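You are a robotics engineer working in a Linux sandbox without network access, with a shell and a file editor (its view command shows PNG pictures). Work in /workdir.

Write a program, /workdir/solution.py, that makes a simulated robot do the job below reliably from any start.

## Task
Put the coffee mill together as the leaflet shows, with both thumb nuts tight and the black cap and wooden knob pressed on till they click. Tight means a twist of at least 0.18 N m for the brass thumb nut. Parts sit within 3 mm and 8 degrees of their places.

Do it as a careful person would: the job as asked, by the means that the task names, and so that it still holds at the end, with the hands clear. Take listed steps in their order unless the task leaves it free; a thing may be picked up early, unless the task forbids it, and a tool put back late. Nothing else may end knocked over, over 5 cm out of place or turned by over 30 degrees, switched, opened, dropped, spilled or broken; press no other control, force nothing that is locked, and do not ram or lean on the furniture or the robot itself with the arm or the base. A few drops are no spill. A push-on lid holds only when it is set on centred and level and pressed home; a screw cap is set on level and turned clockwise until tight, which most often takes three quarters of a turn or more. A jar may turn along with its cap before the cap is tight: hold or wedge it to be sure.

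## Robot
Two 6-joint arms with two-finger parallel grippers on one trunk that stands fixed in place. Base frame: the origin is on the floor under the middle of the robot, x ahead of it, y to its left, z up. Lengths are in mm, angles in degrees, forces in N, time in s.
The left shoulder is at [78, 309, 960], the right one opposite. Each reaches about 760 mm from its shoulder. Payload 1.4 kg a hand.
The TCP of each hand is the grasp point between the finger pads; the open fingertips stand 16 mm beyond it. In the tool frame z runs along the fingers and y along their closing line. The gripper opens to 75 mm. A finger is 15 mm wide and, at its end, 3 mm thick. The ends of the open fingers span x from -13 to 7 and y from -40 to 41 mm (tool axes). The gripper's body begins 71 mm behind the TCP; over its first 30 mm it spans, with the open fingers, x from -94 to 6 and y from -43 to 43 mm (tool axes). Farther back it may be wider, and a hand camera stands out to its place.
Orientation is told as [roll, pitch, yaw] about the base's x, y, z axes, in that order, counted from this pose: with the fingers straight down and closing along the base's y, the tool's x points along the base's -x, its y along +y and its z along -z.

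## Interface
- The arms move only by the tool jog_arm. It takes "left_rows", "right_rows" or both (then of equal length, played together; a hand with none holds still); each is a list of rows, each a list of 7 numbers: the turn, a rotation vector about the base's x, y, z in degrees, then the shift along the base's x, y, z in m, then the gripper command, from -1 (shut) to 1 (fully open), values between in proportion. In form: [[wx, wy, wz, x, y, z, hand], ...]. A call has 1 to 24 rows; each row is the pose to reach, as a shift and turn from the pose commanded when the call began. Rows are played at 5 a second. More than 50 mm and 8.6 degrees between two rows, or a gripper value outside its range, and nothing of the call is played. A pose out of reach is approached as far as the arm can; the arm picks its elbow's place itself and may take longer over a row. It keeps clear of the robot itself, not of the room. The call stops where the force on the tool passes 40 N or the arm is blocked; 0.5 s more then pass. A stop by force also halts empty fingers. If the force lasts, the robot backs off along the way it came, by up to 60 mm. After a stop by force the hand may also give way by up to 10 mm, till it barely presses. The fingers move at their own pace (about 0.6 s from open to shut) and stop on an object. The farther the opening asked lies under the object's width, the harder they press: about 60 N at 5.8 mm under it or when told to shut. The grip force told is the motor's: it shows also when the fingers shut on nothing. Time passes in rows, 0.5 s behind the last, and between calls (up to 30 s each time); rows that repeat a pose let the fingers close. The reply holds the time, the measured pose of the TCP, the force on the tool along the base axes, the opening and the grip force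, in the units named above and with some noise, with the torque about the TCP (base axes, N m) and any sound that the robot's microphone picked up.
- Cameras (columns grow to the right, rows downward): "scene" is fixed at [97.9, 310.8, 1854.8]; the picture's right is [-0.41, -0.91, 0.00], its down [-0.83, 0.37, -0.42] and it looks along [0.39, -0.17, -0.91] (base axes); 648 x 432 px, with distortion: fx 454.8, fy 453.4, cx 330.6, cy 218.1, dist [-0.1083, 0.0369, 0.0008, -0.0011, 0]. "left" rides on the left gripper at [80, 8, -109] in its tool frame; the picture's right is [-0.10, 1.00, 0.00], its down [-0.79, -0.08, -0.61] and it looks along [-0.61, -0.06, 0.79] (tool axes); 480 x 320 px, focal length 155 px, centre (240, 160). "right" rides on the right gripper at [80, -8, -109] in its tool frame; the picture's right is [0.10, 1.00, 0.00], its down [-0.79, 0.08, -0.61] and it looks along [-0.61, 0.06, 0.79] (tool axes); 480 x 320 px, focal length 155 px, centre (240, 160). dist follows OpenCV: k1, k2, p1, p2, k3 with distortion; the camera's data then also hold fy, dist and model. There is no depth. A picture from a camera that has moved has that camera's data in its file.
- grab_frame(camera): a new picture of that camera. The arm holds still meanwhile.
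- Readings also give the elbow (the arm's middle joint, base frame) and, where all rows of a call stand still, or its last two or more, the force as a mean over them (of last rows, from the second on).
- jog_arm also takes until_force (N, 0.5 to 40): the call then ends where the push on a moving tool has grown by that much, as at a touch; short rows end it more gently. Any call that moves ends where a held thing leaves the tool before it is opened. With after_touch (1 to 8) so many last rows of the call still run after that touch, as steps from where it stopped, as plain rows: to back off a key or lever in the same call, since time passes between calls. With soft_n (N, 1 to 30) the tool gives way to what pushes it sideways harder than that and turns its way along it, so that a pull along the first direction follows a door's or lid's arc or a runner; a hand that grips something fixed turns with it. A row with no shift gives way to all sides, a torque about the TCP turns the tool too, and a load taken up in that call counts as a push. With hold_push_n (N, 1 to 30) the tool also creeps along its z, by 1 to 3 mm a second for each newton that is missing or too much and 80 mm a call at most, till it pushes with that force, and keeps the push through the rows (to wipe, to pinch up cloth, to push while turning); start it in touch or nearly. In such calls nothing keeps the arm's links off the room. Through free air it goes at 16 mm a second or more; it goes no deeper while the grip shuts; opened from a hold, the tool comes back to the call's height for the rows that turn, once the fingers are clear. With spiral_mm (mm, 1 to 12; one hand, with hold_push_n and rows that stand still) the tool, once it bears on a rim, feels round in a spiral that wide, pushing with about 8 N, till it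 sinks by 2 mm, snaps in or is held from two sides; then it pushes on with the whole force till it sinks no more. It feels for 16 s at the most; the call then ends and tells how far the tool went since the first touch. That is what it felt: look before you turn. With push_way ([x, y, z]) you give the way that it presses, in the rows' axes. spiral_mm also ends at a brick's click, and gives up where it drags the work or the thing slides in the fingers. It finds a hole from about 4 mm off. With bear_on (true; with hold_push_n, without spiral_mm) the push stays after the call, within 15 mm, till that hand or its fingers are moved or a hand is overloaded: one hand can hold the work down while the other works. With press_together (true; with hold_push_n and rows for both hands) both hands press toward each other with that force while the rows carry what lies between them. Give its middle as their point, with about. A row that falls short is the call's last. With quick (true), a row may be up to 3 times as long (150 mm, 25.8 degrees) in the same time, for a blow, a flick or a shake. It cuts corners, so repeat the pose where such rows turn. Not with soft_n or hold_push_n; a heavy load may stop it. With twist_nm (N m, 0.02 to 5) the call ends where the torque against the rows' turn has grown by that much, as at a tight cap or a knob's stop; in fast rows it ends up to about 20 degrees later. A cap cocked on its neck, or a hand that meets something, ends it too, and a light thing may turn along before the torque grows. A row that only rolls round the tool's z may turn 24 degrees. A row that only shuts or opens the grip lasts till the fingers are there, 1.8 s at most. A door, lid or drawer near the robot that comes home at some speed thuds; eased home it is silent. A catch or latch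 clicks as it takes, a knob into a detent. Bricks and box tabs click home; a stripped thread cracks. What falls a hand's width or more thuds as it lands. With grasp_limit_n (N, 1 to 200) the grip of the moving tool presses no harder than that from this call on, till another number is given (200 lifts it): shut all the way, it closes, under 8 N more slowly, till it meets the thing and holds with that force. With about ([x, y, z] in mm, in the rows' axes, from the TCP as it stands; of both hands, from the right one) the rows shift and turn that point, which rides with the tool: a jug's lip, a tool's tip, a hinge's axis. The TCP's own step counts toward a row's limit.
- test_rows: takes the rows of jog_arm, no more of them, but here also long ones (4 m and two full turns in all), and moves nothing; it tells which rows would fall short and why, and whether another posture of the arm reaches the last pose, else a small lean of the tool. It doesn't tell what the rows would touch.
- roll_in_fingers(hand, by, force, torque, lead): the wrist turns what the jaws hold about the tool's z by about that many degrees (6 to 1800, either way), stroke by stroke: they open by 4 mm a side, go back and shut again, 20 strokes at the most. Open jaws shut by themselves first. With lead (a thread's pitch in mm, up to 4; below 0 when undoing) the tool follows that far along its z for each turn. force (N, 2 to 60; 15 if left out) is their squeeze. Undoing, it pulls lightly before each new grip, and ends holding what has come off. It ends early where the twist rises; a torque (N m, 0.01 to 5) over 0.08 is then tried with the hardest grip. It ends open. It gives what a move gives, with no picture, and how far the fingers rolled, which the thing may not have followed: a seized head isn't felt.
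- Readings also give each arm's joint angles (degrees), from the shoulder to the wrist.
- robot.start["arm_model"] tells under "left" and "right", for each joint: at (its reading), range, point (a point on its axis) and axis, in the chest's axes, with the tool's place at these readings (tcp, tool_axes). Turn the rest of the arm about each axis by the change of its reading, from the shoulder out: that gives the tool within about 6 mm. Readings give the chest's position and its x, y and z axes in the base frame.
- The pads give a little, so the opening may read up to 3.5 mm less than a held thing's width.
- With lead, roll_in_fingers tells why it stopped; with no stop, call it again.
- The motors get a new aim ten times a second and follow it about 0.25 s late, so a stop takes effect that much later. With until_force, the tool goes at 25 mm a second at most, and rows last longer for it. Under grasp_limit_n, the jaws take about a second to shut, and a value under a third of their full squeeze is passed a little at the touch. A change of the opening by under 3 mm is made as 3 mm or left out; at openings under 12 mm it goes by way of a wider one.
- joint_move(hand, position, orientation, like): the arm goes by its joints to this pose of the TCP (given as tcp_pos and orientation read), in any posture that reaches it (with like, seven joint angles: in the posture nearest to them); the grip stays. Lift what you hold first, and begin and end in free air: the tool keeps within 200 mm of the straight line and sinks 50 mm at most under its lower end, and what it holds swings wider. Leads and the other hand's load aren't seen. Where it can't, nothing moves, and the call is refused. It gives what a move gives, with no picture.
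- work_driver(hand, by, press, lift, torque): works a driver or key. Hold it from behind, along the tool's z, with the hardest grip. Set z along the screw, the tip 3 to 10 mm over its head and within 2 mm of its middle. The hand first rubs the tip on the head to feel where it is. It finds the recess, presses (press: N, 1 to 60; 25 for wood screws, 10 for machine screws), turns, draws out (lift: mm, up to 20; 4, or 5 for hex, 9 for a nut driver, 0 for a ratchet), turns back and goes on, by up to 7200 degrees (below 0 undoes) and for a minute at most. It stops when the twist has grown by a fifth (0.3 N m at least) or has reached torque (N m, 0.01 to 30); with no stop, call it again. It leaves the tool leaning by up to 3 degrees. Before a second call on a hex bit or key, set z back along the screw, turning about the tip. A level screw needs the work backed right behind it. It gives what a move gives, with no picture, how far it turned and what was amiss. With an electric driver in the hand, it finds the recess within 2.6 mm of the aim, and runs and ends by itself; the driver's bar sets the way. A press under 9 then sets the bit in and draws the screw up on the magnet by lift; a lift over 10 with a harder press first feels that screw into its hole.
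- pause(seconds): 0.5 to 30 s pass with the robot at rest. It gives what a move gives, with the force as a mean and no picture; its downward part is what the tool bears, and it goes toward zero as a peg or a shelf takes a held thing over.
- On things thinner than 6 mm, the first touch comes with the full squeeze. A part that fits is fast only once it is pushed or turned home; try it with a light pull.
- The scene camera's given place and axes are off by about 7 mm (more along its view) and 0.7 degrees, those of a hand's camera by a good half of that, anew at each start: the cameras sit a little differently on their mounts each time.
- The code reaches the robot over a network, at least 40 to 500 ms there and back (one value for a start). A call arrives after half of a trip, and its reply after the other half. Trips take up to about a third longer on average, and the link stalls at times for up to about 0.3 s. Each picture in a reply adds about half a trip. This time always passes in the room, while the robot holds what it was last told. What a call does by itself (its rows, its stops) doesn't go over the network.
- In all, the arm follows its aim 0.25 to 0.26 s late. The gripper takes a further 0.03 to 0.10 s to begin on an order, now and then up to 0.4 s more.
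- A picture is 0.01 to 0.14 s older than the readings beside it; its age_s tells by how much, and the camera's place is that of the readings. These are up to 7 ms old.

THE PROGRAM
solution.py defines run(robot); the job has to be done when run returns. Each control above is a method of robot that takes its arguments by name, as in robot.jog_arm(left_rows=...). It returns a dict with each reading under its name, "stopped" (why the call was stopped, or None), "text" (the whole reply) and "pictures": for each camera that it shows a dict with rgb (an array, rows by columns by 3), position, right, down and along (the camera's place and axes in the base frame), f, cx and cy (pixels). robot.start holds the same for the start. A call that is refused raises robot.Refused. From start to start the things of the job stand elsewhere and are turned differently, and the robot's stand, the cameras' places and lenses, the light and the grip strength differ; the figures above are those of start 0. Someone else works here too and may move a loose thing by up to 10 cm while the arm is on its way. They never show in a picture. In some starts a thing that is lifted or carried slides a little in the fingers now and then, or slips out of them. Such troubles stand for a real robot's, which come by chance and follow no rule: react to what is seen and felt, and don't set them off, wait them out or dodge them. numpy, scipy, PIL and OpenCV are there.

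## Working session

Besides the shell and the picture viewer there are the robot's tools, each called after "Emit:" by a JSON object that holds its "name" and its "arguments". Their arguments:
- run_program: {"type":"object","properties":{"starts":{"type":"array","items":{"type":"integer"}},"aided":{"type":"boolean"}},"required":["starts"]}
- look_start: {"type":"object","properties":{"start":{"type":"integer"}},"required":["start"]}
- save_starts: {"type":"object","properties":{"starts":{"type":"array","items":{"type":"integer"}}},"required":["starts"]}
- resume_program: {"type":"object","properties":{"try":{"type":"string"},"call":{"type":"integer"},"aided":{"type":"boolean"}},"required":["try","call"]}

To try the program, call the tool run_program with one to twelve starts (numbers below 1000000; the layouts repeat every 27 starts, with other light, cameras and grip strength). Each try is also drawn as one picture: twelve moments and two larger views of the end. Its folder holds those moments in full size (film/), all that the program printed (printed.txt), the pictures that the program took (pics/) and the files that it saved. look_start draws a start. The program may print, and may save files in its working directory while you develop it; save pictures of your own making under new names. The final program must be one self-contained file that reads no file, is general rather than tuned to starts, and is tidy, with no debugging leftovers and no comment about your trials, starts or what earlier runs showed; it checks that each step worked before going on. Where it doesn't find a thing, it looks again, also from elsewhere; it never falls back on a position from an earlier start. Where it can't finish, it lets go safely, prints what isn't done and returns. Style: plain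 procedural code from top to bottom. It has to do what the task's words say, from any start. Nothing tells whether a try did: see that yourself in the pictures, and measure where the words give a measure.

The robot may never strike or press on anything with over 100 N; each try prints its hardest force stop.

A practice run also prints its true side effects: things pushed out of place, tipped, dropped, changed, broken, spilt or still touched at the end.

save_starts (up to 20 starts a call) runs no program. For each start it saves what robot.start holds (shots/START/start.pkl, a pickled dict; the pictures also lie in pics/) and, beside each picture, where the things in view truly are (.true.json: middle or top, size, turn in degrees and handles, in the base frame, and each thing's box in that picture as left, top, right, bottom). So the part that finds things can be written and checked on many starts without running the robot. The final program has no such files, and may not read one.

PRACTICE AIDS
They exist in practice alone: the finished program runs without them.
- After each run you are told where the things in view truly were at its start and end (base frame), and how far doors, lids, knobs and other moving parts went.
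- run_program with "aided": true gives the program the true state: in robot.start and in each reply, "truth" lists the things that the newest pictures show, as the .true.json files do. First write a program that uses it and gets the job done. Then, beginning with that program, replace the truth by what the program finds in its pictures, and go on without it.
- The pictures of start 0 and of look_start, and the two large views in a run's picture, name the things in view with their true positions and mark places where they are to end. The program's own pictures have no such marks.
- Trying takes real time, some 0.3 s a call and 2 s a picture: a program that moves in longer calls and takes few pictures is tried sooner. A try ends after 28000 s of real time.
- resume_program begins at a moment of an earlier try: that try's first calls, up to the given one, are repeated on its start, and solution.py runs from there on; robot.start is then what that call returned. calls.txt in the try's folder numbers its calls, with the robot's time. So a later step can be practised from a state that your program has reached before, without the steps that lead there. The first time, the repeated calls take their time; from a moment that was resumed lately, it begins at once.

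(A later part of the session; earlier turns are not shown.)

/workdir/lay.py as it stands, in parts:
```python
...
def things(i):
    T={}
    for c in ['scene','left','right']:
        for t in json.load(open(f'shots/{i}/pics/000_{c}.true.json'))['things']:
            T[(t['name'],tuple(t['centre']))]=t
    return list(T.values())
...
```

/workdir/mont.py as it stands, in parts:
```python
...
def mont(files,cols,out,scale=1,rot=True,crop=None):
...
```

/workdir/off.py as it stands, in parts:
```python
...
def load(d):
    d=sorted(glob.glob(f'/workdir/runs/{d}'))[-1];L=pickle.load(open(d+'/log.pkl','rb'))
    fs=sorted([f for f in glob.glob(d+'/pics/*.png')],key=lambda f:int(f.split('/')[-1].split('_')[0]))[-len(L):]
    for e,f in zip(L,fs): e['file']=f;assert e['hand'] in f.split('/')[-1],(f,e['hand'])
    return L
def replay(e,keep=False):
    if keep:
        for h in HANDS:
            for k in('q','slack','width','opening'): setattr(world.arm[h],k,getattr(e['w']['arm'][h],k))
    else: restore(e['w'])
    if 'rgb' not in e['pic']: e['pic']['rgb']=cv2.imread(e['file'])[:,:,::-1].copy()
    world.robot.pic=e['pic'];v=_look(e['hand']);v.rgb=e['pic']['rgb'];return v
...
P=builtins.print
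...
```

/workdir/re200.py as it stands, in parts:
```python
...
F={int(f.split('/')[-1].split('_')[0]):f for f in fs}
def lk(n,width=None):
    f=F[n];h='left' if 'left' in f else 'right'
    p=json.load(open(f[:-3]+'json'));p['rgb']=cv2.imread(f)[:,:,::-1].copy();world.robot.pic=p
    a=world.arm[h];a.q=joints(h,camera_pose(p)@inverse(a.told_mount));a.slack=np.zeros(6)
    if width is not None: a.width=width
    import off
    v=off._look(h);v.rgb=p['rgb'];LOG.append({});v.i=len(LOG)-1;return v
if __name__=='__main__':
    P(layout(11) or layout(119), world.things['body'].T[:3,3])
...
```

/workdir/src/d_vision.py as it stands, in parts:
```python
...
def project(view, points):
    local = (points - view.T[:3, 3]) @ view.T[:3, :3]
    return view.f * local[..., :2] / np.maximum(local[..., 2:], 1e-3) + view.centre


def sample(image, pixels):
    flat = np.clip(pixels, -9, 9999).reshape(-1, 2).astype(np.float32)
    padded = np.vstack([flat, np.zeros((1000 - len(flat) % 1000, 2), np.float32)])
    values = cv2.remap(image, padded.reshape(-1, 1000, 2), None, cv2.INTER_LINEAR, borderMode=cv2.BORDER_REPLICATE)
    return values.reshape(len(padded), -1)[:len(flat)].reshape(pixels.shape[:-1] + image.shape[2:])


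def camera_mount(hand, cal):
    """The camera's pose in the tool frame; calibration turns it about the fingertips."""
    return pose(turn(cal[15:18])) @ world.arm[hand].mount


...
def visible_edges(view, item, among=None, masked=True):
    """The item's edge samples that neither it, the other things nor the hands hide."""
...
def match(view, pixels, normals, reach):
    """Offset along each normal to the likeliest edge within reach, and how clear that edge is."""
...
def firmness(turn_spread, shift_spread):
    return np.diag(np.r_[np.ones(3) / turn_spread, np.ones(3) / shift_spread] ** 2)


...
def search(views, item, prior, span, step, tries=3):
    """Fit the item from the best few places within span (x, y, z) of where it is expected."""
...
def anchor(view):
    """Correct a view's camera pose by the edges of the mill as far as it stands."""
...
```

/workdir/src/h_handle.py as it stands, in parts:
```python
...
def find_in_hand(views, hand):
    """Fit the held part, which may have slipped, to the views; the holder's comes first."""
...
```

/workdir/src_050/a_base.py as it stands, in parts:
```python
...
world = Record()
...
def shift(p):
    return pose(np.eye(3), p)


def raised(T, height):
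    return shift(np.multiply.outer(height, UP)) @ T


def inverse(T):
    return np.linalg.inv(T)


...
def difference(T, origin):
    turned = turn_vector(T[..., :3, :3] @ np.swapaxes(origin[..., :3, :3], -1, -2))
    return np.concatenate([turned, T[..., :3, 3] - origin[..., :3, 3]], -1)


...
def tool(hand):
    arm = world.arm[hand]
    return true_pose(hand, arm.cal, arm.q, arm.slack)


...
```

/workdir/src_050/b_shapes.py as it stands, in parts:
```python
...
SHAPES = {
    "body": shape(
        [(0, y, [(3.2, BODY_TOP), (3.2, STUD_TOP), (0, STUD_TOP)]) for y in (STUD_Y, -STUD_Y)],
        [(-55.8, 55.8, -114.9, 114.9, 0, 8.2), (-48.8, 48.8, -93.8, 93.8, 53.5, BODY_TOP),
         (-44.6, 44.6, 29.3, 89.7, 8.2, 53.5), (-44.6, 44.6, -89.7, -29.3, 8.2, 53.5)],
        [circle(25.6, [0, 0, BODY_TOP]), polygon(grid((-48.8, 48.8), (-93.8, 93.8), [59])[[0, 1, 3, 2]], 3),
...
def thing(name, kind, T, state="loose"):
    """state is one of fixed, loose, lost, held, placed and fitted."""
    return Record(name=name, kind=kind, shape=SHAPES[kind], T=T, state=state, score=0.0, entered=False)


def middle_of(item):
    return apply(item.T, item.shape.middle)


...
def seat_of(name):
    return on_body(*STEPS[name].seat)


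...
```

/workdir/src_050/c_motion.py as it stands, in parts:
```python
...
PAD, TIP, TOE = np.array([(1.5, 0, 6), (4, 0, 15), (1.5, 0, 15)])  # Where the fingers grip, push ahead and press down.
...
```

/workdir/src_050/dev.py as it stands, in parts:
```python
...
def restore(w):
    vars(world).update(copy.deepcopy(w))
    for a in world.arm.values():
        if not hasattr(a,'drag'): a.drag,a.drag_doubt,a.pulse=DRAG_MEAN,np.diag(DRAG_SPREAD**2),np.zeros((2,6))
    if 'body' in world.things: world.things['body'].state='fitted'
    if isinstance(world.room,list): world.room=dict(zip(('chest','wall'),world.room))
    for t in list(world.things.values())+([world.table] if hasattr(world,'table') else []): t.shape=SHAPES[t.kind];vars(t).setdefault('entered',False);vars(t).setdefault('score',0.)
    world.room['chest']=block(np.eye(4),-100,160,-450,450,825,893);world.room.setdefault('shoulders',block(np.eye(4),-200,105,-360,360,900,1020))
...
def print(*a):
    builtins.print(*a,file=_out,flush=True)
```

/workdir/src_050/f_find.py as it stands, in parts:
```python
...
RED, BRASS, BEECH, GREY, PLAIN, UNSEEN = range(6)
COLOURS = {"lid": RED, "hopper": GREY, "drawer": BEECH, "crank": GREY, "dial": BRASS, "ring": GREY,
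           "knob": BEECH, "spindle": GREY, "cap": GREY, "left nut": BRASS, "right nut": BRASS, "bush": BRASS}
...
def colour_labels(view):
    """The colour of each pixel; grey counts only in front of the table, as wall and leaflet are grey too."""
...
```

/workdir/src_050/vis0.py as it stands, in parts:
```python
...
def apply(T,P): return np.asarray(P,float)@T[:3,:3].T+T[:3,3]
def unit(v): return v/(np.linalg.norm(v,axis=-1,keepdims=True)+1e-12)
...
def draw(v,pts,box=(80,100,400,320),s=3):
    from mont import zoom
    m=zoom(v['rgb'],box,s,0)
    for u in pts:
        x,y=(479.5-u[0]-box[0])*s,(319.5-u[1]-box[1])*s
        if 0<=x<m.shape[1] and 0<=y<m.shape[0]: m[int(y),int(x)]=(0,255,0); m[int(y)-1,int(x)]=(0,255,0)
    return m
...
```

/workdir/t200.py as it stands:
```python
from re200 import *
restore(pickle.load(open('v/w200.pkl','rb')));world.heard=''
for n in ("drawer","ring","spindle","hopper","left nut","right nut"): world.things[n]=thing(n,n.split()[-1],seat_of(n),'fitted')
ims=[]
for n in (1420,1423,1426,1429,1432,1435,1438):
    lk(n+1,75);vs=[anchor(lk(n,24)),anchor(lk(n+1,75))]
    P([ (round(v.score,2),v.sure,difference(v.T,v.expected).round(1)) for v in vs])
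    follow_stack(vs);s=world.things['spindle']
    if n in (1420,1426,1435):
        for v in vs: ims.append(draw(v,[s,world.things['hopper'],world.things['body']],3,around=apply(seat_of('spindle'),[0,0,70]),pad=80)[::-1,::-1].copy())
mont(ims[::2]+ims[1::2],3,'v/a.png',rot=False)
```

View /workdir/v/a.png

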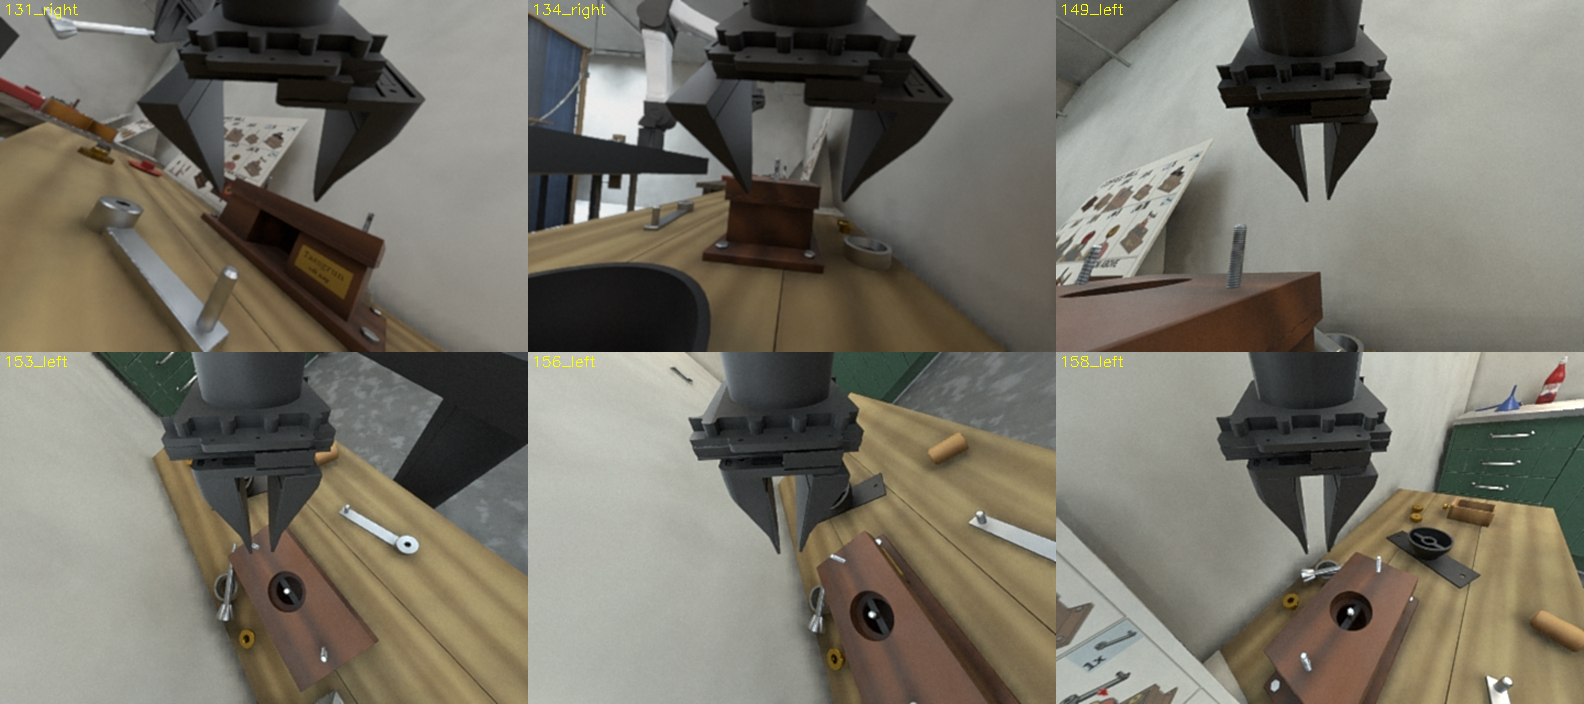

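```bash
cd /workdir; sed -i 's/^ims=\[\]/ims=[]\nfor n in ("dial","cap","crank"): world.things[n]=thing(n,n,np.eye(4))/' t200.py; python t200.py
```

```text
[(np.float64(0.51), np.True_, array([ 0.1, -0.3,  0. ,  0.6,  1.6, -0.7])), (np.float64(0.51), np.True_, array([-0.4, -0.2, -0.3, -0.2,  0.3,  1.6]))]
   in hand guide 0.48 163 [-0.05  0.12 -0.06  0.35  0.32  0.1 ]
[(np.float64(0.5), np.True_, array([ 0. ,  0. , -0.6,  0.6, -0.6, -1.5])), (np.float64(0.53), np.True_, array([-0.3, -0. , -0.3,  0.1, -0. ,  1.7]))]
   in hand guide 0.48 163 [-0.18  0.25 -0.06  0.3   0.19  0.1 ]
[(np.float64(0.53), np.True_, array([ 0. ,  0.2, -0.3,  0.5, -0.5, -0.8])), (np.float64(0.54), np.True_, array([-0.3,  0. , -0.3,  0.5, -0.2,  1.7]))]
   in hand guide 0.47 159 [-0.14  0.31 -0.11  0.32  0.26  0.12]
[(np.float64(0.55), np.True_, array([ 0. ,  0.2, -0.2,  1. , -0.2, -0.8])), (np.float64(0.53), np.True_, array([-0.3,  0. , -0.3,  0.5, -0.1,  1.8]))]
   in hand guide 0.50 156 [-0.17  0.3  -0.14  0.34  0.26  0.18]
[(np.float64(0.57), np.True_, array([ 0. ,  0.1, -0.2,  0.8,  0. , -1. ])), (np.float64(0.53), np.True_, array([-0.3,  0. , -0.3,  0.6, -0.2,  1.7]))]
   in hand guide 0.51 151 [-0.22  0.33 -0.12  0.27  0.11  0.2 ]
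[(np.float64(0.54), np.True_, array([ 0.1,  0.1,  0.1,  0.6,  1.2, -1.5])), (np.float64(0.53), np.True_, array([-0.3,  0. , -0.3,  0.5, -0.2,  1.8]))]
   in hand guide 0.46 152 [-0.15  0.36 -0.22  0.31  0.25  0.29]
[(np.float64(0.57), np.True_, array([-0. ,  0. , -0.4,  1.4,  0.5, -0.7])), (np.float64(0.53), np.True_, array([-0.3,  0. , -0.3,  0.5, -0.2,  1.7]))]
   in hand guide 0.46 145 [-0.17  0.4  -0.2   0.2   0.13  0.12]
```

View /workdir/v/a.png

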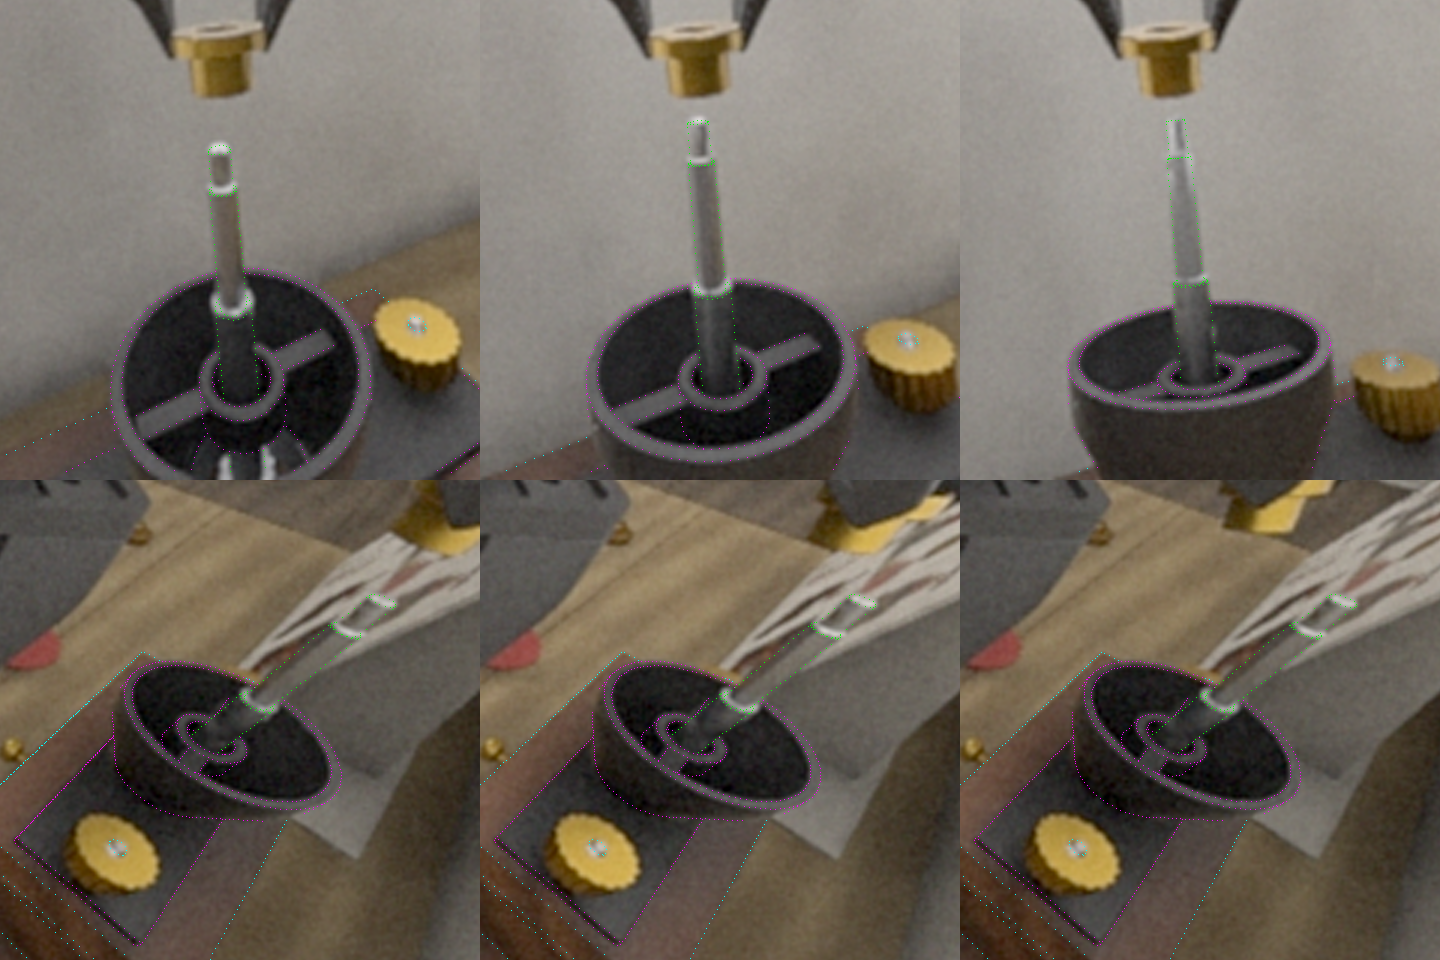

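```bash
cd /workdir; cat > t200.py <<'E'
from re200 import *
restore(pickle.load(open('v/w200.pkl','rb')));world.heard=''
for n in ("drawer","ring","spindle","hopper","left nut","right nut"): world.things[n]=thing(n,n.split()[-1],seat_of(n),'fitted')
ims=[]
for n in ("dial","cap","crank"): world.things[n]=thing(n,n,np.eye(4))
P([f.split('/')[-1] for n,f in F.items() if 1370<n<1425])
v=lk(1420,24);T=tool('left');R=T[:3,:3]
b=world.things['bush']=thing('bush','bush',shift(apply(T,PAD)-[0,0,19]),'held');b.score=.45
a=world.arm['left'];a.load=(b,inverse(T)@b.T);H0=a.load[1]
for n in (1420,1423,1426,1429,1432,1435,1438,1441,1453,1457,1460):
    lk(n+1,75);vs=[anchor(lk(n,24)),anchor(lk(n+1,75))]
    P(n,'tool vs first',difference(vs[0].T@inverse(camera_mount('left',a.cal))@H0,seat_of('bush')))
    b.T=tool('left')@a.load[1]
    find_in_hand(vs,'left');P('    ->',difference(b.T,seat_of('bush')))
    if n in (1420,1423,1426,1432,1435):
        for v in vs: ims.append(draw(v,[b],4,around=apply(b.T,[0,0,8]),pad=40)[::-1,::-1].copy())
mont(ims[::2]+ims[1::2],5,'v/a.png',rot=False)
E
python t200.py
```

```text
['1397_left.png', '1399_left.png', '1401_left.png', '1414_left.png', '1417_right.png', '1420_left.png', '1421_right.png', '1423_left.png', '1424_right.png']
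1420 tool vs first [  0.1   -0.32   1.59  -1.66  -1.32 105.71]
   in hand 0.45 0.45 60 [ 0.27 -0.26 -0.31 -0.65 -0.02  0.31] arm [ 0.68  1.68 -0.12] [0.51 0.51]
    -> [ -0.38  -0.41   1.6   -1.04  -1.58 105.98]
1423 tool vs first [ -3.95  -9.58   1.48  -4.72   0.93 100.29]
   in hand 0.50 0.50 66 [ 0.16 -1.47 -0.09  0.22 -0.01 -0.68] arm [-0.11 -2.04 -1.45] [0.47 0.52]
    -> [ -5.14 -10.96   1.36  -4.8    0.93 100.85]
1426 tool vs first [ -4.42 -10.38   1.72 -11.35   4.25  98.27]
   in hand 0.52 0.52 65 [ 0.02  0.12 -0.03  0.36 -0.28 -0.43] arm [ 0.15 -1.24 -1.12] [0.5  0.52]
    -> [ -5.6  -11.65   1.61 -12.06   4.2   98.75]
1429 tool vs first [ -4.38 -10.37   1.79 -15.11   5.81  98.36]
   in hand 0.48 0.48 63 [ 0.24 -0.4  -0.25 -0.25 -0.05  0.11] arm [ 0.61 -1.01 -1.17] [0.51 0.51]
    -> [ -6.02 -11.87   1.64 -15.63   5.63  98.99]
1432 tool vs first [ -4.33 -10.24   1.87 -24.74  10.18  99.22]
   in hand 0.60 0.60 62 [ 0.02  0.9   0.05  1.37 -0.03 -1.97] arm [ 0.42 -0.72 -1.25] [0.54 0.52]
    -> [ -5.61 -10.92   1.7  -27.51  10.84  99.73]
1435 tool vs first [ -9.34 -22.15   2.29 -29.2   13.89  93.89]
   in hand 0.56 0.56 58 [-0.17  1.81  0.2  -0.12  0.01  0.83] arm [ 0.4   0.91 -1.73] [0.51 0.5 ]
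    -> [ -9.69 -21.25   2.08 -31.23  14.26  93.6 ]
1438 tool vs first [ -4.39  -8.73   2.25 -33.12  14.27  95.3 ]
   in hand 0.53 0.53 58 [ 0.01 -1.16 -0.05  0.58  0.03 -1.32] arm [ 0.9  -0.55 -0.65] [0.55 0.52]
    -> [ -5.23  -8.89   2.14 -36.48  15.18  95.76]
1441 tool vs first [ -3.83  -7.68   2.3  -34.05  14.46  85.69]
   in hand 0.56 0.56 56 [ 0.02 -0.65 -0.06 -0.21  0.23  0.32] arm [ 0.3  -0.39 -0.47] [0.53 0.51]
    -> [ -4.96  -8.42   2.21 -36.97  15.44  86.21]
1453 tool vs first [ -4.04  -7.77   2.44 -32.88  13.51  84.42]
   in hand 0.56 0.56 55 [-0.08 -0.22  0.04 -0.16  0.09 -0.  ] arm [ 0.34  0.01 -0.94] [0.52 0.52]
    -> [ -5.18  -8.75   2.39 -35.69  14.54  85.06]
1457 tool vs first [ -3.55  -6.73   2.37 -33.78  13.99  74.74]
   in hand 0.55 0.55 53 [-0.11 -0.03  0.11 -0.02 -0.07  0.06] arm [-0.11 -0.28 -0.5 ] [0.52 0.51]
    -> [ -4.56  -7.79   2.34 -36.54  14.93  75.42]
1460 tool vs first [ -4.64  -9.26   2.37 -32.27  13.    47.61]
   in hand 0.60 0.60 50 [-0.02 -0.02  0.05 -0.09 -0.16  0.18] arm [ 0.08 -0.45 -0.45] [0.51 0.51]
    -> [ -5.6  -10.36   2.31 -34.93  13.73  48.13]
```

View /workdir/v/a.png

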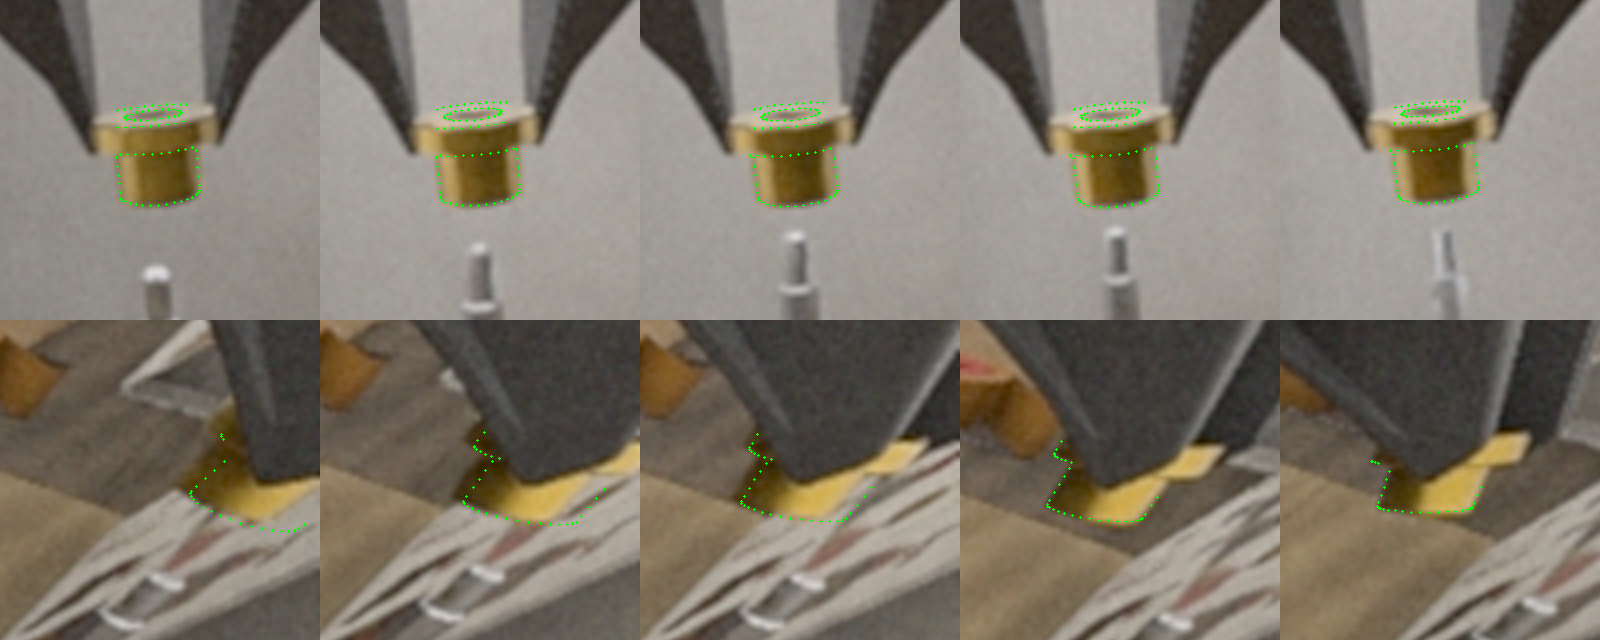

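```bash
cd /workdir; ls runs | sed 's/_.*//' | uniq -c | tail -12 | tr '\n' ';'; df -h /workdir | tail -1; cat > jumps.py <<'E'
import glob,re,numpy as np
np.set_printoptions(precision=1,suppress=True,linewidth=200)
tot=0;trig=0
for f in sorted(glob.glob('runs/0[45]*/out.txt')):
    if int(f[5:8])<45: continue
    cur=None;acc=np.zeros(6);js=[]
    def flush():
        if js and (len(js)>1 or np.abs(acc[[1,3,5]]).max()>9) or np.abs(acc[[3,5]]).max()>7: print(f[5:-8],cur,len(js),acc[[1,3,5]],' '.join(js[:4]))
    for l in open(f):
        if l.startswith((' plan',' away')) and 'push' not in l: flush();cur=l.split()[1];acc=np.zeros(6);js=[];k=0
        m=re.match(r'   in hand ([\d.]+) ([\d.]+) (\d+) \[(.*?)\]',l)
        if m:
            d=np.array(m[4].split(),float);acc=acc+d;tot+=1;k+=1
            if m[1]!=m[2]: trig+=1;js.append(f'{k}:{m[1]}>{m[2]}'+str(d[[1,3,5]].round().astype(int)).replace('  ',' '))
    flush()
print(tot,trig)
E
python jumps.py | cut -c1-170 | tail -70
```

```text
      1 041;      1 042;     10 043;     10 044;      7 045;      6 046;      6 047;     10 048;     12 049;     12 050;      8 051;     12 052;/dev/vda        252G   12G   70G  15% /
045_start23 spindle 1 [-8.5 -3.7 16.1] 2:0.47>0.64[-7 -2 17]
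046_start22 None 1 [-33.5  -3.9  -6.3] 11:0.25>0.46[-32 -4 -6]
047_start11 cap 1 [-15.4  -7.1   9.1] 2:0.42>0.63[-15 -7  9]
047_start12 bush 2 [ 5.5 -1.4  0.3] 1:0.43>0.49[18 -8 4] 3:0.47>0.61[-15  6 -3]
048_start34 hopper 2 [ 0.2  2.6 -0.1] 1:0.45>0.62[ 0 1 -2] 15:0.41>0.54[0 2 2]
048_start49 cap 3 [-3.2 -1.5 -0.7] 2:0.45>0.62[-6 0 -1] 8:0.65>0.70[7 1 0] 9:0.51>0.61[-8 -1 0]
048_start50 hopper 2 [-1.2 -1.8  0.4] 2:0.53>0.55[ 0 -1 2] 7:0.50>0.57[ 0 -1 4]
048_start50 bush 2 [-15.2  -3.8   2.4] 32:0.60>0.63[-6 -1 1] 42:0.58>0.62[-3 0 0]
048_start50 cap 2 [ 7.3 -0.2  0.3] 1:0.53>0.59[ 1 -4 9] 2:0.38>0.61[-3 3 -8]
048_start56 bush 2 [ 0.7  1.6 -4.5] 1:0.56>0.58[ 6 -2 4] 2:0.34>0.62[-8 3 -9]
048_start63 bush 1 [-5.9 -5.1  7.5] 2:0.33>0.35[4 0 3]
048_start67 spindle 1 [-9.8 -8.9 11.5] 2:0.39>0.59[-10 -8 12]
049_start104 lid 2 [ 9.1  0.6 -3.6] 1:0.36>0.53[ 0 -2 1] 13:0.30>0.48[ 9 2 -3]
049_start107 cap 2 [ 3.3 -0.7 -0.9] 1:0.52>0.59[ 1 -6 9] 2:0.28>0.50[ 2  6 -10]
049_start108 spindle 2 [-0.3  3.5 -4.9] 1:0.48>0.59[ 1 4 -4] 2:0.47>0.57[-1 0 -2]
049_start108 crank 2 [ 2.3 -0.3 -0.8] 1:0.53>0.69[ 0 0 -2] 2:0.44>0.48[5 1 1]
049_start108 cap 2 [ 2.7 -0.1 -0.9] 1:0.51>0.71[-4 -7 8] 2:0.39>0.66[ 5 6 -8]
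049_start109 spindle 1 [ 3.  11.4 -1.4] 2:0.31>0.63[ 5 13 -1]
049_start110 spindle 1 [ 1.5  7.5 -0.1] 2:0.22>0.60[2 8 0]
049_start111 hopper 2 [1.3 1.5 4.8] 2:0.41>0.55[0 0 0] 11:0.27>0.59[1 4 3]
050_start112 right 2 [-2.6 -0.1  0.4] 3:0.49>0.56[ 0 -3 6] 4:0.49>0.67[ 0 3 -6]
050_start113 bush 2 [ 8.5  2.5 -2.4] 18:0.48>0.57[ 8 -2 8] 27:0.48>0.53[ 0 1 -2]
050_start114 spindle 2 [ 0.3  4.  -5.1] 1:0.39>0.54[ 3 5 -5] 2:0.41>0.48[-3 0 2]
050_start115 bush 2 [-0.3 -1.4 -0.5] 1:0.58>0.65[11 -2 6] 2:0.32>0.63[-12  1 -7]
050_start116 ring 5 [  4.9   2.2 -10.1] 2:0.29>0.34[ 0 3 -5] 16:0.32>0.36[ 0 -4 7] 23:0.27>0.33[ 6 -7 -5] 25:0.31>0.46[-3 9 1]
050_start116 hopper 3 [-7.9 -4.8  4.4] 15:0.34>0.41[ 0 1 -2] 19:0.32>0.38[-5 -2 2] 20:0.28>0.35[ 1 -1 2]
050_start118 spindle 3 [ 2.8 15.8 21.8] 1:0.20>0.41[ 5 14 7] 2:0.21>0.30[ 0 4 10] 3:0.29>0.41[0 1 4]
050_start119 lid 1 [11.4  1.8 -4. ] 11:0.29>0.53[ 8 2 -3]
050_start119 cap 2 [2.3 0.6 1.1] 2:0.69>0.72[ 0 1 -2] 6:0.57>0.61[3 1 2]
050_start120 bush 2 [ 0.8 -0.1 -0.9] 1:0.62>0.65[-1 -2 2] 2:0.50>0.68[ 3 2 -4]
050_start123 dial 1 [-9.1 -0.1  4.1] 2:0.32>0.54[-10  0  5]
051_start116 ring 2 [-0.1 -0.8 -0.4] 1:0.34>0.38[15 5 0] 2:0.31>0.52[-15 -6  0]
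051_start116 hopper 4 [-1.1 -0.8 -1.2] 22:0.40>0.51[-1 -1 3] 28:0.48>0.60[ 0 1 -4] 39:0.47>0.59[ 0 -1 5] 40:0.51>0.60[ 0 1 -3]
051_start125 cap 3 [-7.  -0.7  2.6] 1:0.52>0.57[ 0 -5 9] 2:0.43>0.64[ 2 5 -8] 9:0.43>0.55[-9 0 1]
051_start132 bush 2 [ 0.5 -0.4 -0.7] 1:0.55>0.59[ 8 -3 8] 2:0.37>0.65[-9 2 -8]
051_start132 crank 1 [ -1.2   5.9 -10.7] 2:0.38>0.52[-4 3 -7]
051_start143 hopper 3 [-16.   -3.8   5.1] 3:0.43>0.56[ 0 1 -5] 4:0.39>0.56[ 0 -1 8] 5:0.13>0.34[-16 -2  1]
051_start144 bush 2 [ 4.9 -4.7  6.7] 2:0.51>0.65[ 0 -4 6] 9:0.57>0.59[0 0 0]
051_start144 knob 2 [ 3.  -2.7  3.7] 2:0.46>0.67[ 0 -3 4] 3:0.52>0.55[-2 -1 1]
051_start148 ring 1 [11.1  1.1  6. ] 1:0.38>0.40[13 1 6]
6590 175
```

```bash
cd /workdir; cat > t200.py <<'E'
from re200 import *
for dz in (0,1.5,3):
  restore(pickle.load(open('v/w200.pkl','rb')));world.heard=''
  for n in ("drawer","ring","spindle","hopper","left nut","right nut"): world.things[n]=thing(n,n.split()[-1],seat_of(n),'fitted')
  ims=[]
  for n in ("dial","cap","crank"): world.things[n]=thing(n,n,np.eye(4))
  v=lk(1420,24);T=tool('left');R=T[:3,:3]
  b=world.things['bush']=thing('bush','bush',raised(seat_of('bush'),109.5-dz),'held');b.score=.62
  a=world.arm['left'];a.load=(b,inverse(T)@b.T);H0=a.load[1];P('pad in bush',apply(inverse(b.T)@T,PAD));a.taken=H0
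  v=lk(1414,24);find_in_hand([v],'left')
  for n in (1420,1423,1426,1429,1432,1435):
    lk(n+1,75);vs=[anchor(lk(n,24)),anchor(lk(n+1,75))]
    b.T=tool('left')@a.load[1]
    find_in_hand(vs,'left');P('    ->',difference(b.T,seat_of('bush')))
    if n in (1420,1423,1426,1432,1435):
        for v in vs: ims.append(draw(v,[b],4,around=apply(b.T,[0,0,8]),pad=40)[::-1,::-1].copy())
  if dz==0: mont(ims[::2]+ims[1::2],5,'v/a.png',rot=False)
E
python t200.py | cut -c1-75
```

```text
pad in bush [-2.39 -3.11 15.31]
   in hand 0.22 0.44 43 [-0.14  9.75  0.19  4.65  0.07  3.52] arm [0. 0. 0.
   in hand 0.36 0.43 60 [-0.19 -3.71  0.27  2.13 -0.27 -5.42] arm [ 0.68  1
    -> [  2.83   5.1    0.04  -4.85   3.74 105.72]
   in hand 0.46 0.46 66 [-0.1  -0.26  0.35 -0.22 -0.56 -0.  ] arm [-0.11 -2
    -> [-0.87 -4.57 -0.15 -7.93  5.4  99.63]
   in hand 0.43 0.43 62 [-0.2  -2.    0.2  -0.32 -0.26 -0.21] arm [ 0.15 -1
    -> [ -1.8   -7.35   0.15 -14.67   8.46  97.91]
   in hand 0.47 0.47 61 [-0.17 -0.79  0.15 -0.18 -0.09 -0.17] arm [ 0.61 -1
    -> [ -1.84  -8.15   0.28 -18.52   9.95  98.24]
   in hand 0.53 0.53 61 [-0.26  0.    0.37 -0.16 -0.14  0.22] arm [ 0.42 -0
    -> [ -1.36  -8.18   0.36 -27.95  14.08  99.14]
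   in hand 0.53 0.53 57 [-0.22  1.44  0.32 -0.35  0.18  0.71] arm [ 0.4   0
    -> [ -5.35 -18.92   1.02 -31.52  17.6   92.92]
pad in bush [-2.39 -3.11 16.81]
   in hand 0.27 0.39 43 [-0.17  9.63  0.2   5.98 -0.05  0.04] arm [0. 0. 0.
   in hand 0.36 0.36 45 [-0.1  -2.76  0.15 -0.3  -0.16 -2.62] arm [ 0.68  1
    -> [  3.01   5.92   0.06  -4.62   3.64 105.48]
   in hand 0.47 0.47 66 [-0.13 -0.89  0.39 -0.23 -0.58 -0.34] arm [-0.11 -2
    -> [-0.87 -4.36 -0.13 -7.93  5.37 99.62]
   in hand 0.42 0.42 62 [-0.17  0.18  0.25 -0.04 -0.25 -0.34] arm [ 0.15 -1
    -> [ -0.99  -5.12   0.1  -14.91   8.53  97.73]
   in hand 0.50 0.50 61 [-0.25 -1.65  0.3  -0.3  -0.01 -0.18] arm [ 0.61 -1
    -> [ -1.18  -6.78   0.23 -18.68  10.08  98.17]
   in hand 0.57 0.57 61 [-0.29  0.01  0.42 -0.19 -0.08  0.23] arm [ 0.42 -0
    -> [ -0.66  -6.83   0.3  -28.08  14.26  99.09]
   in hand 0.54 0.54 56 [-0.21  0.2   0.31 -0.43  0.14  0.8 ] arm [ 0.4   0
    -> [ -5.1  -18.72   0.99 -31.54  17.71  92.89]
pad in bush [-2.39 -3.11 18.31]
   in hand 0.35 0.39 43 [-0.13  9.58  0.2   4.2   0.05 -0.07] arm [0. 0. 0.
   in hand 0.36 0.36 42 [-0.01  0.19 -0.09 -1.48  0.17  0.62] arm [ 0.68  1
    -> [  3.82   8.71   0.13  -0.44   2.47 104.05]
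   in hand 0.29 0.45 66 [-0.41 -8.27  0.79  0.82 -0.77 -3.92] arm [-0.11 -2
    -> [ -2.29  -8.61  -0.11  -6.99   5.25 100.  ]
   in hand 0.44 0.44 63 [-0.17  0.78  0.13  0.25 -0.38 -0.7 ] arm [ 0.15 -1
    -> [ -2.28  -8.77   0.2  -14.45   8.47  98.07]
   in hand 0.45 0.45 61 [-0.16 -0.03  0.15 -0.04 -0.14 -0.15] arm [ 0.61 -1
    -> [ -2.05  -8.87   0.32 -18.37   9.93  98.27]
   in hand 0.52 0.52 61 [-0.23  0.43  0.32 -0.09 -0.17  0.14] arm [ 0.42 -0
    -> [ -1.48  -8.48   0.38 -27.91  14.08  99.14]
   in hand 0.53 0.53 57 [-0.25  1.42  0.33 -0.37  0.15  0.71] arm [ 0.4   0
    -> [ -5.45 -19.26   1.06 -31.49  17.58  92.95]
```

```bash
cd /workdir; cat > t200b.py <<'E'
from re200 import *
restore(pickle.load(open('v/w200.pkl','rb')));world.heard=''
for n in ("drawer","ring","spindle","hopper","left nut","right nut"): world.things[n]=thing(n,n.split()[-1],seat_of(n),'fitted')
ims=[]
for n in ("dial","cap","crank"): world.things[n]=thing(n,n,np.eye(4))
v=lk(1420,24);T=tool('left')
b=world.things['bush']=thing('bush','bush',shift(apply(T,PAD)-[0,0,19]),'held');b.score=.45
a=world.arm['left'];a.load=(b,inverse(T)@b.T);H0=a.load[1]
ns=(1420,1423,1426,1429,1432,1435,1438,1441)
for n,m in zip(ns,ns[1:]):
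    lk(m+1,75);v=anchor(lk(m,24));T=v.T@inverse(camera_mount('left',a.cal))
    p=apply(T@H0,[0,0,9]);e=v.T[:3,3];s=seat_of('bush')[:3,3];d=p-e;t=((s-e)[:2]@d[:2])/(d[:2]@d[:2])
    H=inverse(T)@shift(e+t*d-[0,0,9])
    lk(n+1,75);vs=[anchor(lk(n,24)),anchor(lk(n+1,75))];T=vs[0].T@inverse(camera_mount('left',a.cal))
    a.load=b,H;b.T=T@H;b.score=0
    P(n,difference(H,H0))
    find_in_hand(vs,'left')
    for v in vs: ims.append(draw(v,[b],3,around=apply(b.T,[0,0,8]),pad=38)[::-1,::-1].copy())
mont(ims[::2]+ims[1::2],7,'v/a.png',rot=False)
E
python t200b.py | cut -c1-75
```

```text
1420 [-0.05 10.36  0.03 -2.15 -0.22  4.2 ]
   in hand 0.42 0.42 57 [-0.03 -3.71 -0.    0.12 -0.14  1.39] arm [ 0.68  1
1423 [ 0.04 11.28  0.29 -5.82 -0.47 10.62]
   in hand 0.33 0.48 60 [ 0.14 -1.12 -0.16 -3.38  0.43  9.49] arm [-0.11 -2
1426 [ 0.12 11.26  0.31 -7.84 -0.62 14.16]
   in hand 0.44 0.44 75 [ 0.39 -0.86 -0.96  0.61  0.77  1.52] arm [ 0.15 -1
1429 [  0.18  11.11   0.37 -13.1   -1.    23.33]
   in hand 0.32 0.43 67 [ 0.16 -1.47  0.   -1.53  0.57  5.84] arm [ 0.61 -1
1432 [  0.45  24.03   0.83 -16.27  -1.25  28.54]
   in hand 0.27 0.37 79 [ 0.06 -5.02  0.09  1.09  0.24  8.93] arm [ 0.42 -0
1435 [  0.01   9.73   1.08 -17.75  -1.23  31.44]
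   in hand 0.42 0.42 89 [ 0.18  0.69 -0.3  -0.32  0.04  1.68] arm [ 0.4   0
1438 [  0.14   8.56   1.02 -18.26  -1.28  32.3 ]
   in hand 0.34 0.37 82 [ 0.07  1.52 -0.03 -4.58 -0.48  8.95] arm [ 0.91 -0
```

View /workdir/v/a.png

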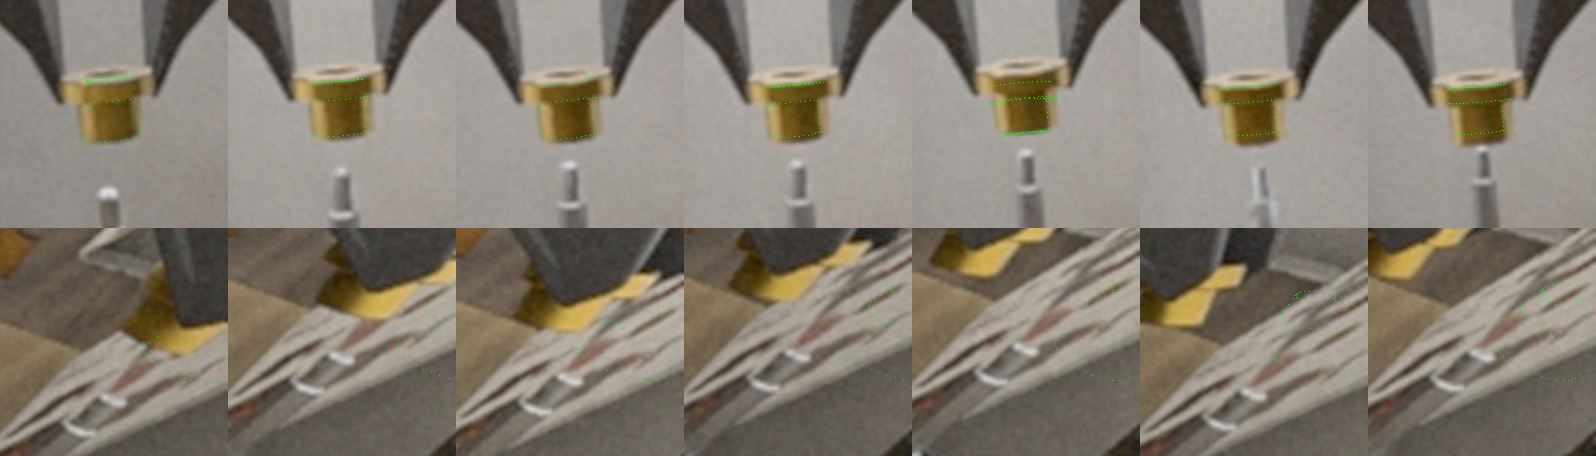

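```bash
cd /workdir; cat > wd.py <<'E'
import glob,re,numpy as np,collections
D=collections.defaultdict(list)
for f in sorted(glob.glob('runs/0[45]*/out.txt')):
    if int(f[5:8])<45: continue
    cur=None
    for l in open(f):
        m=re.match(r' (plan|away) (left |right )?(\w+) .* w (\d+)',l)
        if m: cur=m[3],m[4]
        if l.startswith('   width') and cur: D[cur].append(float(l.split()[1]))
for k in sorted(D): print(k,len(D[k]),np.percentile(D[k],[3,50,97]).round(1))
E
python wd.py
cat > tint.py <<'E'
from off import *
import collections
def tint(views,part):
    shares=[]
    for view in views:
        e=visible_edges(view,part)
        px=project(view,e.points+1.8*unit(middle_of(part)-e.points))
        shares.append(sample(np.float32(colour_labels(view)==COLOURS[part.name]),px))
    return np.concatenate(shares).mean(),[round(float(s.mean()),2) for s in shares if len(s)]
if __name__=='__main__':
  D=collections.defaultdict(list)
  for d in sorted(glob.glob('runs/049*')+glob.glob('runs/05[01]*')):
    L=load(d[5:]);ks=[k for k,e in enumerate(L) if 'inspect' in e['by'] and 'items' in e and COLOURS[e['items'][0].name]!=GREY]
    while ks:
        g=[ks.pop(0)]
        if ks and ks[0]==g[0]+1: g.append(ks.pop(0))
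        vs=[]
        for k in g: v=replay(L[k]);v.T=L[k]['T'];vs.append(v)
        p=L[g[0]]['items'][0];p.shape=SHAPES[p.kind];t=tint(vs,p);D[p.kind].append((round(float(t[0]),2),t[1],round(float(p.score),2),d[5:],g[0]))
  for k in D: P(k,len(D[k]),np.median([x[0] for x in D[k]]),sorted(D[k])[:4])
E
python tint.py 2>&1 | tail
```

```text
('bush', '17') 5 [17.7 24.5 24.8]
('bush', '26') 53 [24.9 25.5 25.8]
('cap', '25') 52 [24.5 24.8 25.1]
('crank', '23') 77 [21.6 21.8 22.1]
('dial', '23') 48 [19.9 20.2 23.1]
('drawer', '10') 44 [ 9.7  9.9 10.1]
('drawer', '3') 2 [2.8 2.8 2.9]
('drawer', '54') 29 [55.1 55.2 55.4]
('hopper', '27') 63 [25.9 26.4 26.6]
('knob', '27') 46 [26.6 26.9 27.1]
('knob', '39') 3 [39.2 39.3 39.4]
('lid', '29') 46 [28.1 28.6 29. ]
('nut', '29') 102 [28.1 28.6 29. ]
('ring', '49') 66 [48.4 48.8 49.1]
('spindle', '11') 23 [10.8 10.9 11.1]
('spindle', '9') 83 [7.1 7.4 8.3]
nut 63 0.74 [(0.35, [0.49, 0.21], 0.74, '049_start110', 247), (0.45, [0.4, 0.53], 0.69, '049_start109', 380), (0.47, [0.6, 0.35], 0.59, '051_start124', 188), (0.51, [0.54, 0.47], 0.7, '050_start120', 160)]
bush 70 0.785 [(0.19, [0.22, 0.16], 0.58, '049_start105', 247), (0.22, [0.22, 0.23], 0.56, '050_start113', 364), (0.24, [0.35, 0.13], 0.64, '051_start143', 302), (0.29, [0.21, 0.38], 0.53, '051_start125', 291)]
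lid 31 0.83 [(0.61, [0.75, 0.46], 0.64, '051_start126', 323), (0.66, [0.68, 0.64], 0.55, '049_start107', 351), (0.67, [0.71, 0.63], 0.48, '050_start118', 297), (0.68, [0.72, 0.64], 0.57, '049_start111', 267)]
dial 31 0.68 [(0.48, [0.57, 0.39], 0.64, '050_start117', 343), (0.56, [0.7, 0.43], 0.71, '051_start126', 350), (0.6, [0.53, 0.67], 0.51, '051_start124', 339), (0.6, [0.65, 0.56], 0.59, '051_start125', 350)]
knob 77 0.88 [(0.55, [0.8, 0.5], 0.75, '049_start102', 441), (0.58, [0.76, 0.54], 0.73, '049_start102', 439), (0.64, [0.39, 0.87], 0.57, '049_start107', 472), (0.66, [0.82, 0.54], 0.64, '049_start104', 525)]
```

```bash
cd /workdir; cat > t200c.py <<'E'
from re200 import *
from tint import tint
restore(pickle.load(open('v/w200.pkl','rb')));world.heard=''
for n in ("drawer","ring","spindle","hopper","left nut","right nut"): world.things[n]=thing(n,n.split()[-1],seat_of(n),'fitted')
ims=[]
for n in ("dial","cap","crank"): world.things[n]=thing(n,n,np.eye(4))
lk(1609,75);vs=[anchor(lk(1608,41)),anchor(lk(1609,75))]
b=thing('bush','bush',raised(seat_of('bush'),9),'placed')
P(search(vs,b,firmness(3, np.array([2, 2, 20])), (1 , 1 , 12), 1),difference(b.T,seat_of('bush')),tint(vs,b))
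for v in vs: ims.append(draw(v,[b],5,around=apply(b.T,[0,0,8]),pad=30)[::-1,::-1].copy())
for d,k in (('049_start105',247),('050_start113',364),('051_start143',302),('051_start125',291)):
    L=load(d)
    for j in (k,k+1):
        v=replay(L[j]);v.T=L[j]['T'];b=L[j]['items'][0];b.shape=SHAPES['bush'];ims.append(draw(v,[b],5,around=apply(b.T,[0,0,8]),pad=30)[::-1,::-1].copy())
mont(ims[::2]+ims[1::2],5,'v/a.png',rot=False)
E
python t200c.py
```

```text
0.3150758708043515 [ 0.5   0.67 -0.7  -0.22 -0.01 -3.46] (np.float32(0.2571239), [0.42, 0.1])
```

View /workdir/v/a.png

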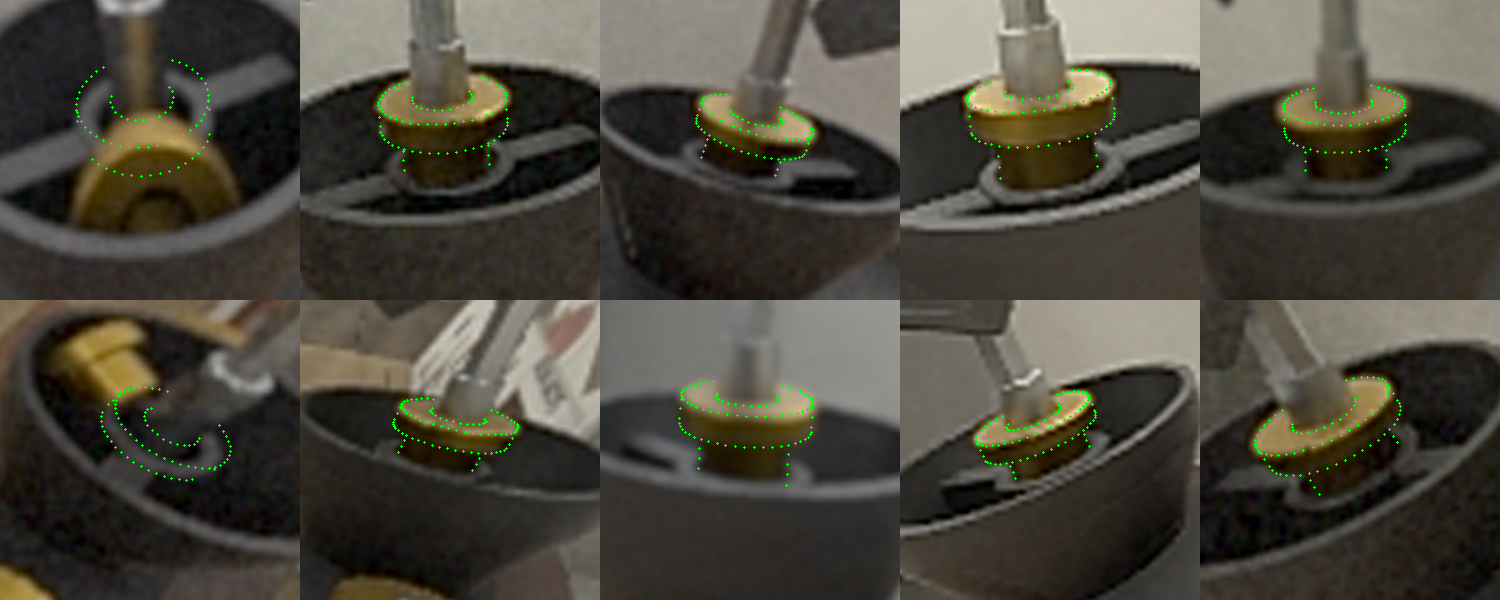

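```bash
cd /workdir; cat > ins.py <<'E'
import glob,re,numpy as np,collections
D=collections.defaultdict(list)
for f in sorted(glob.glob('runs/0[45]*/out.txt')):
    if int(f[5:8])<43: continue
    for l in open(f):
        m=re.match(r' INSPECT (left |right )?(\w+) ([\d.]+) (\d+) ([\d.]+) \[(.*?)\]',l)
        if m: D[m[2]].append((float(m[3]),float(m[6].split()[2])))
for k in D: a=np.array(D[k]);print(k,len(a),'score',np.sort(a[:,0])[:5],'height',np.sort(a[:,1])[:5], 'sum',np.sort(a[:,0]+np.minimum(a[:,1]+1,0)/15)[:3].round(2))
E
python ins.py
```

```text
ring 57 score [0.47 0.47 0.51 0.52 0.52] height [-0.85 -0.8  -0.75 -0.75 -0.73] sum [0.47 0.47 0.51]
spindle 57 score [0.39 0.42 0.43 0.44 0.44] height [-0.65 -0.61 -0.58 -0.36 -0.24] sum [0.39 0.42 0.43]
hopper 56 score [0.5  0.53 0.53 0.53 0.53] height [-0.83 -0.76 -0.74 -0.6  -0.56] sum [0.5  0.53 0.53]
nut 104 score [0.59 0.63 0.64 0.65 0.65] height [3.52 5.19 5.28 5.33 5.44] sum [0.59 0.63 0.64]
bush 132 score [0.4  0.4  0.4  0.41 0.41] height [-1.64 -1.48 -1.45 -1.31 -1.31] sum [0.4 0.4 0.4]
lid 47 score [0.48 0.49 0.5  0.5  0.52] height [-2.5  -1.25 -0.76 -0.64 -0.58] sum [0.46 0.48 0.49]
dial 47 score [0.51 0.51 0.53 0.53 0.53] height [-0.63 -0.57 -0.47 -0.47 -0.46] sum [0.51 0.51 0.53]
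crank 47 score [0.48 0.48 0.49 0.49 0.51] height [-0.6  -0.54 -0.42 -0.37 -0.32] sum [0.48 0.48 0.49]
cap 47 score [0.49 0.5  0.52 0.53 0.53] height [-0.94 -0.71 -0.55 -0.5  -0.49] sum [0.49 0.5  0.52]
knob 111 score [0.5  0.54 0.56 0.56 0.57] height [-1.   -0.    0.02  0.06  0.19] sum [0.5  0.54 0.56]
```

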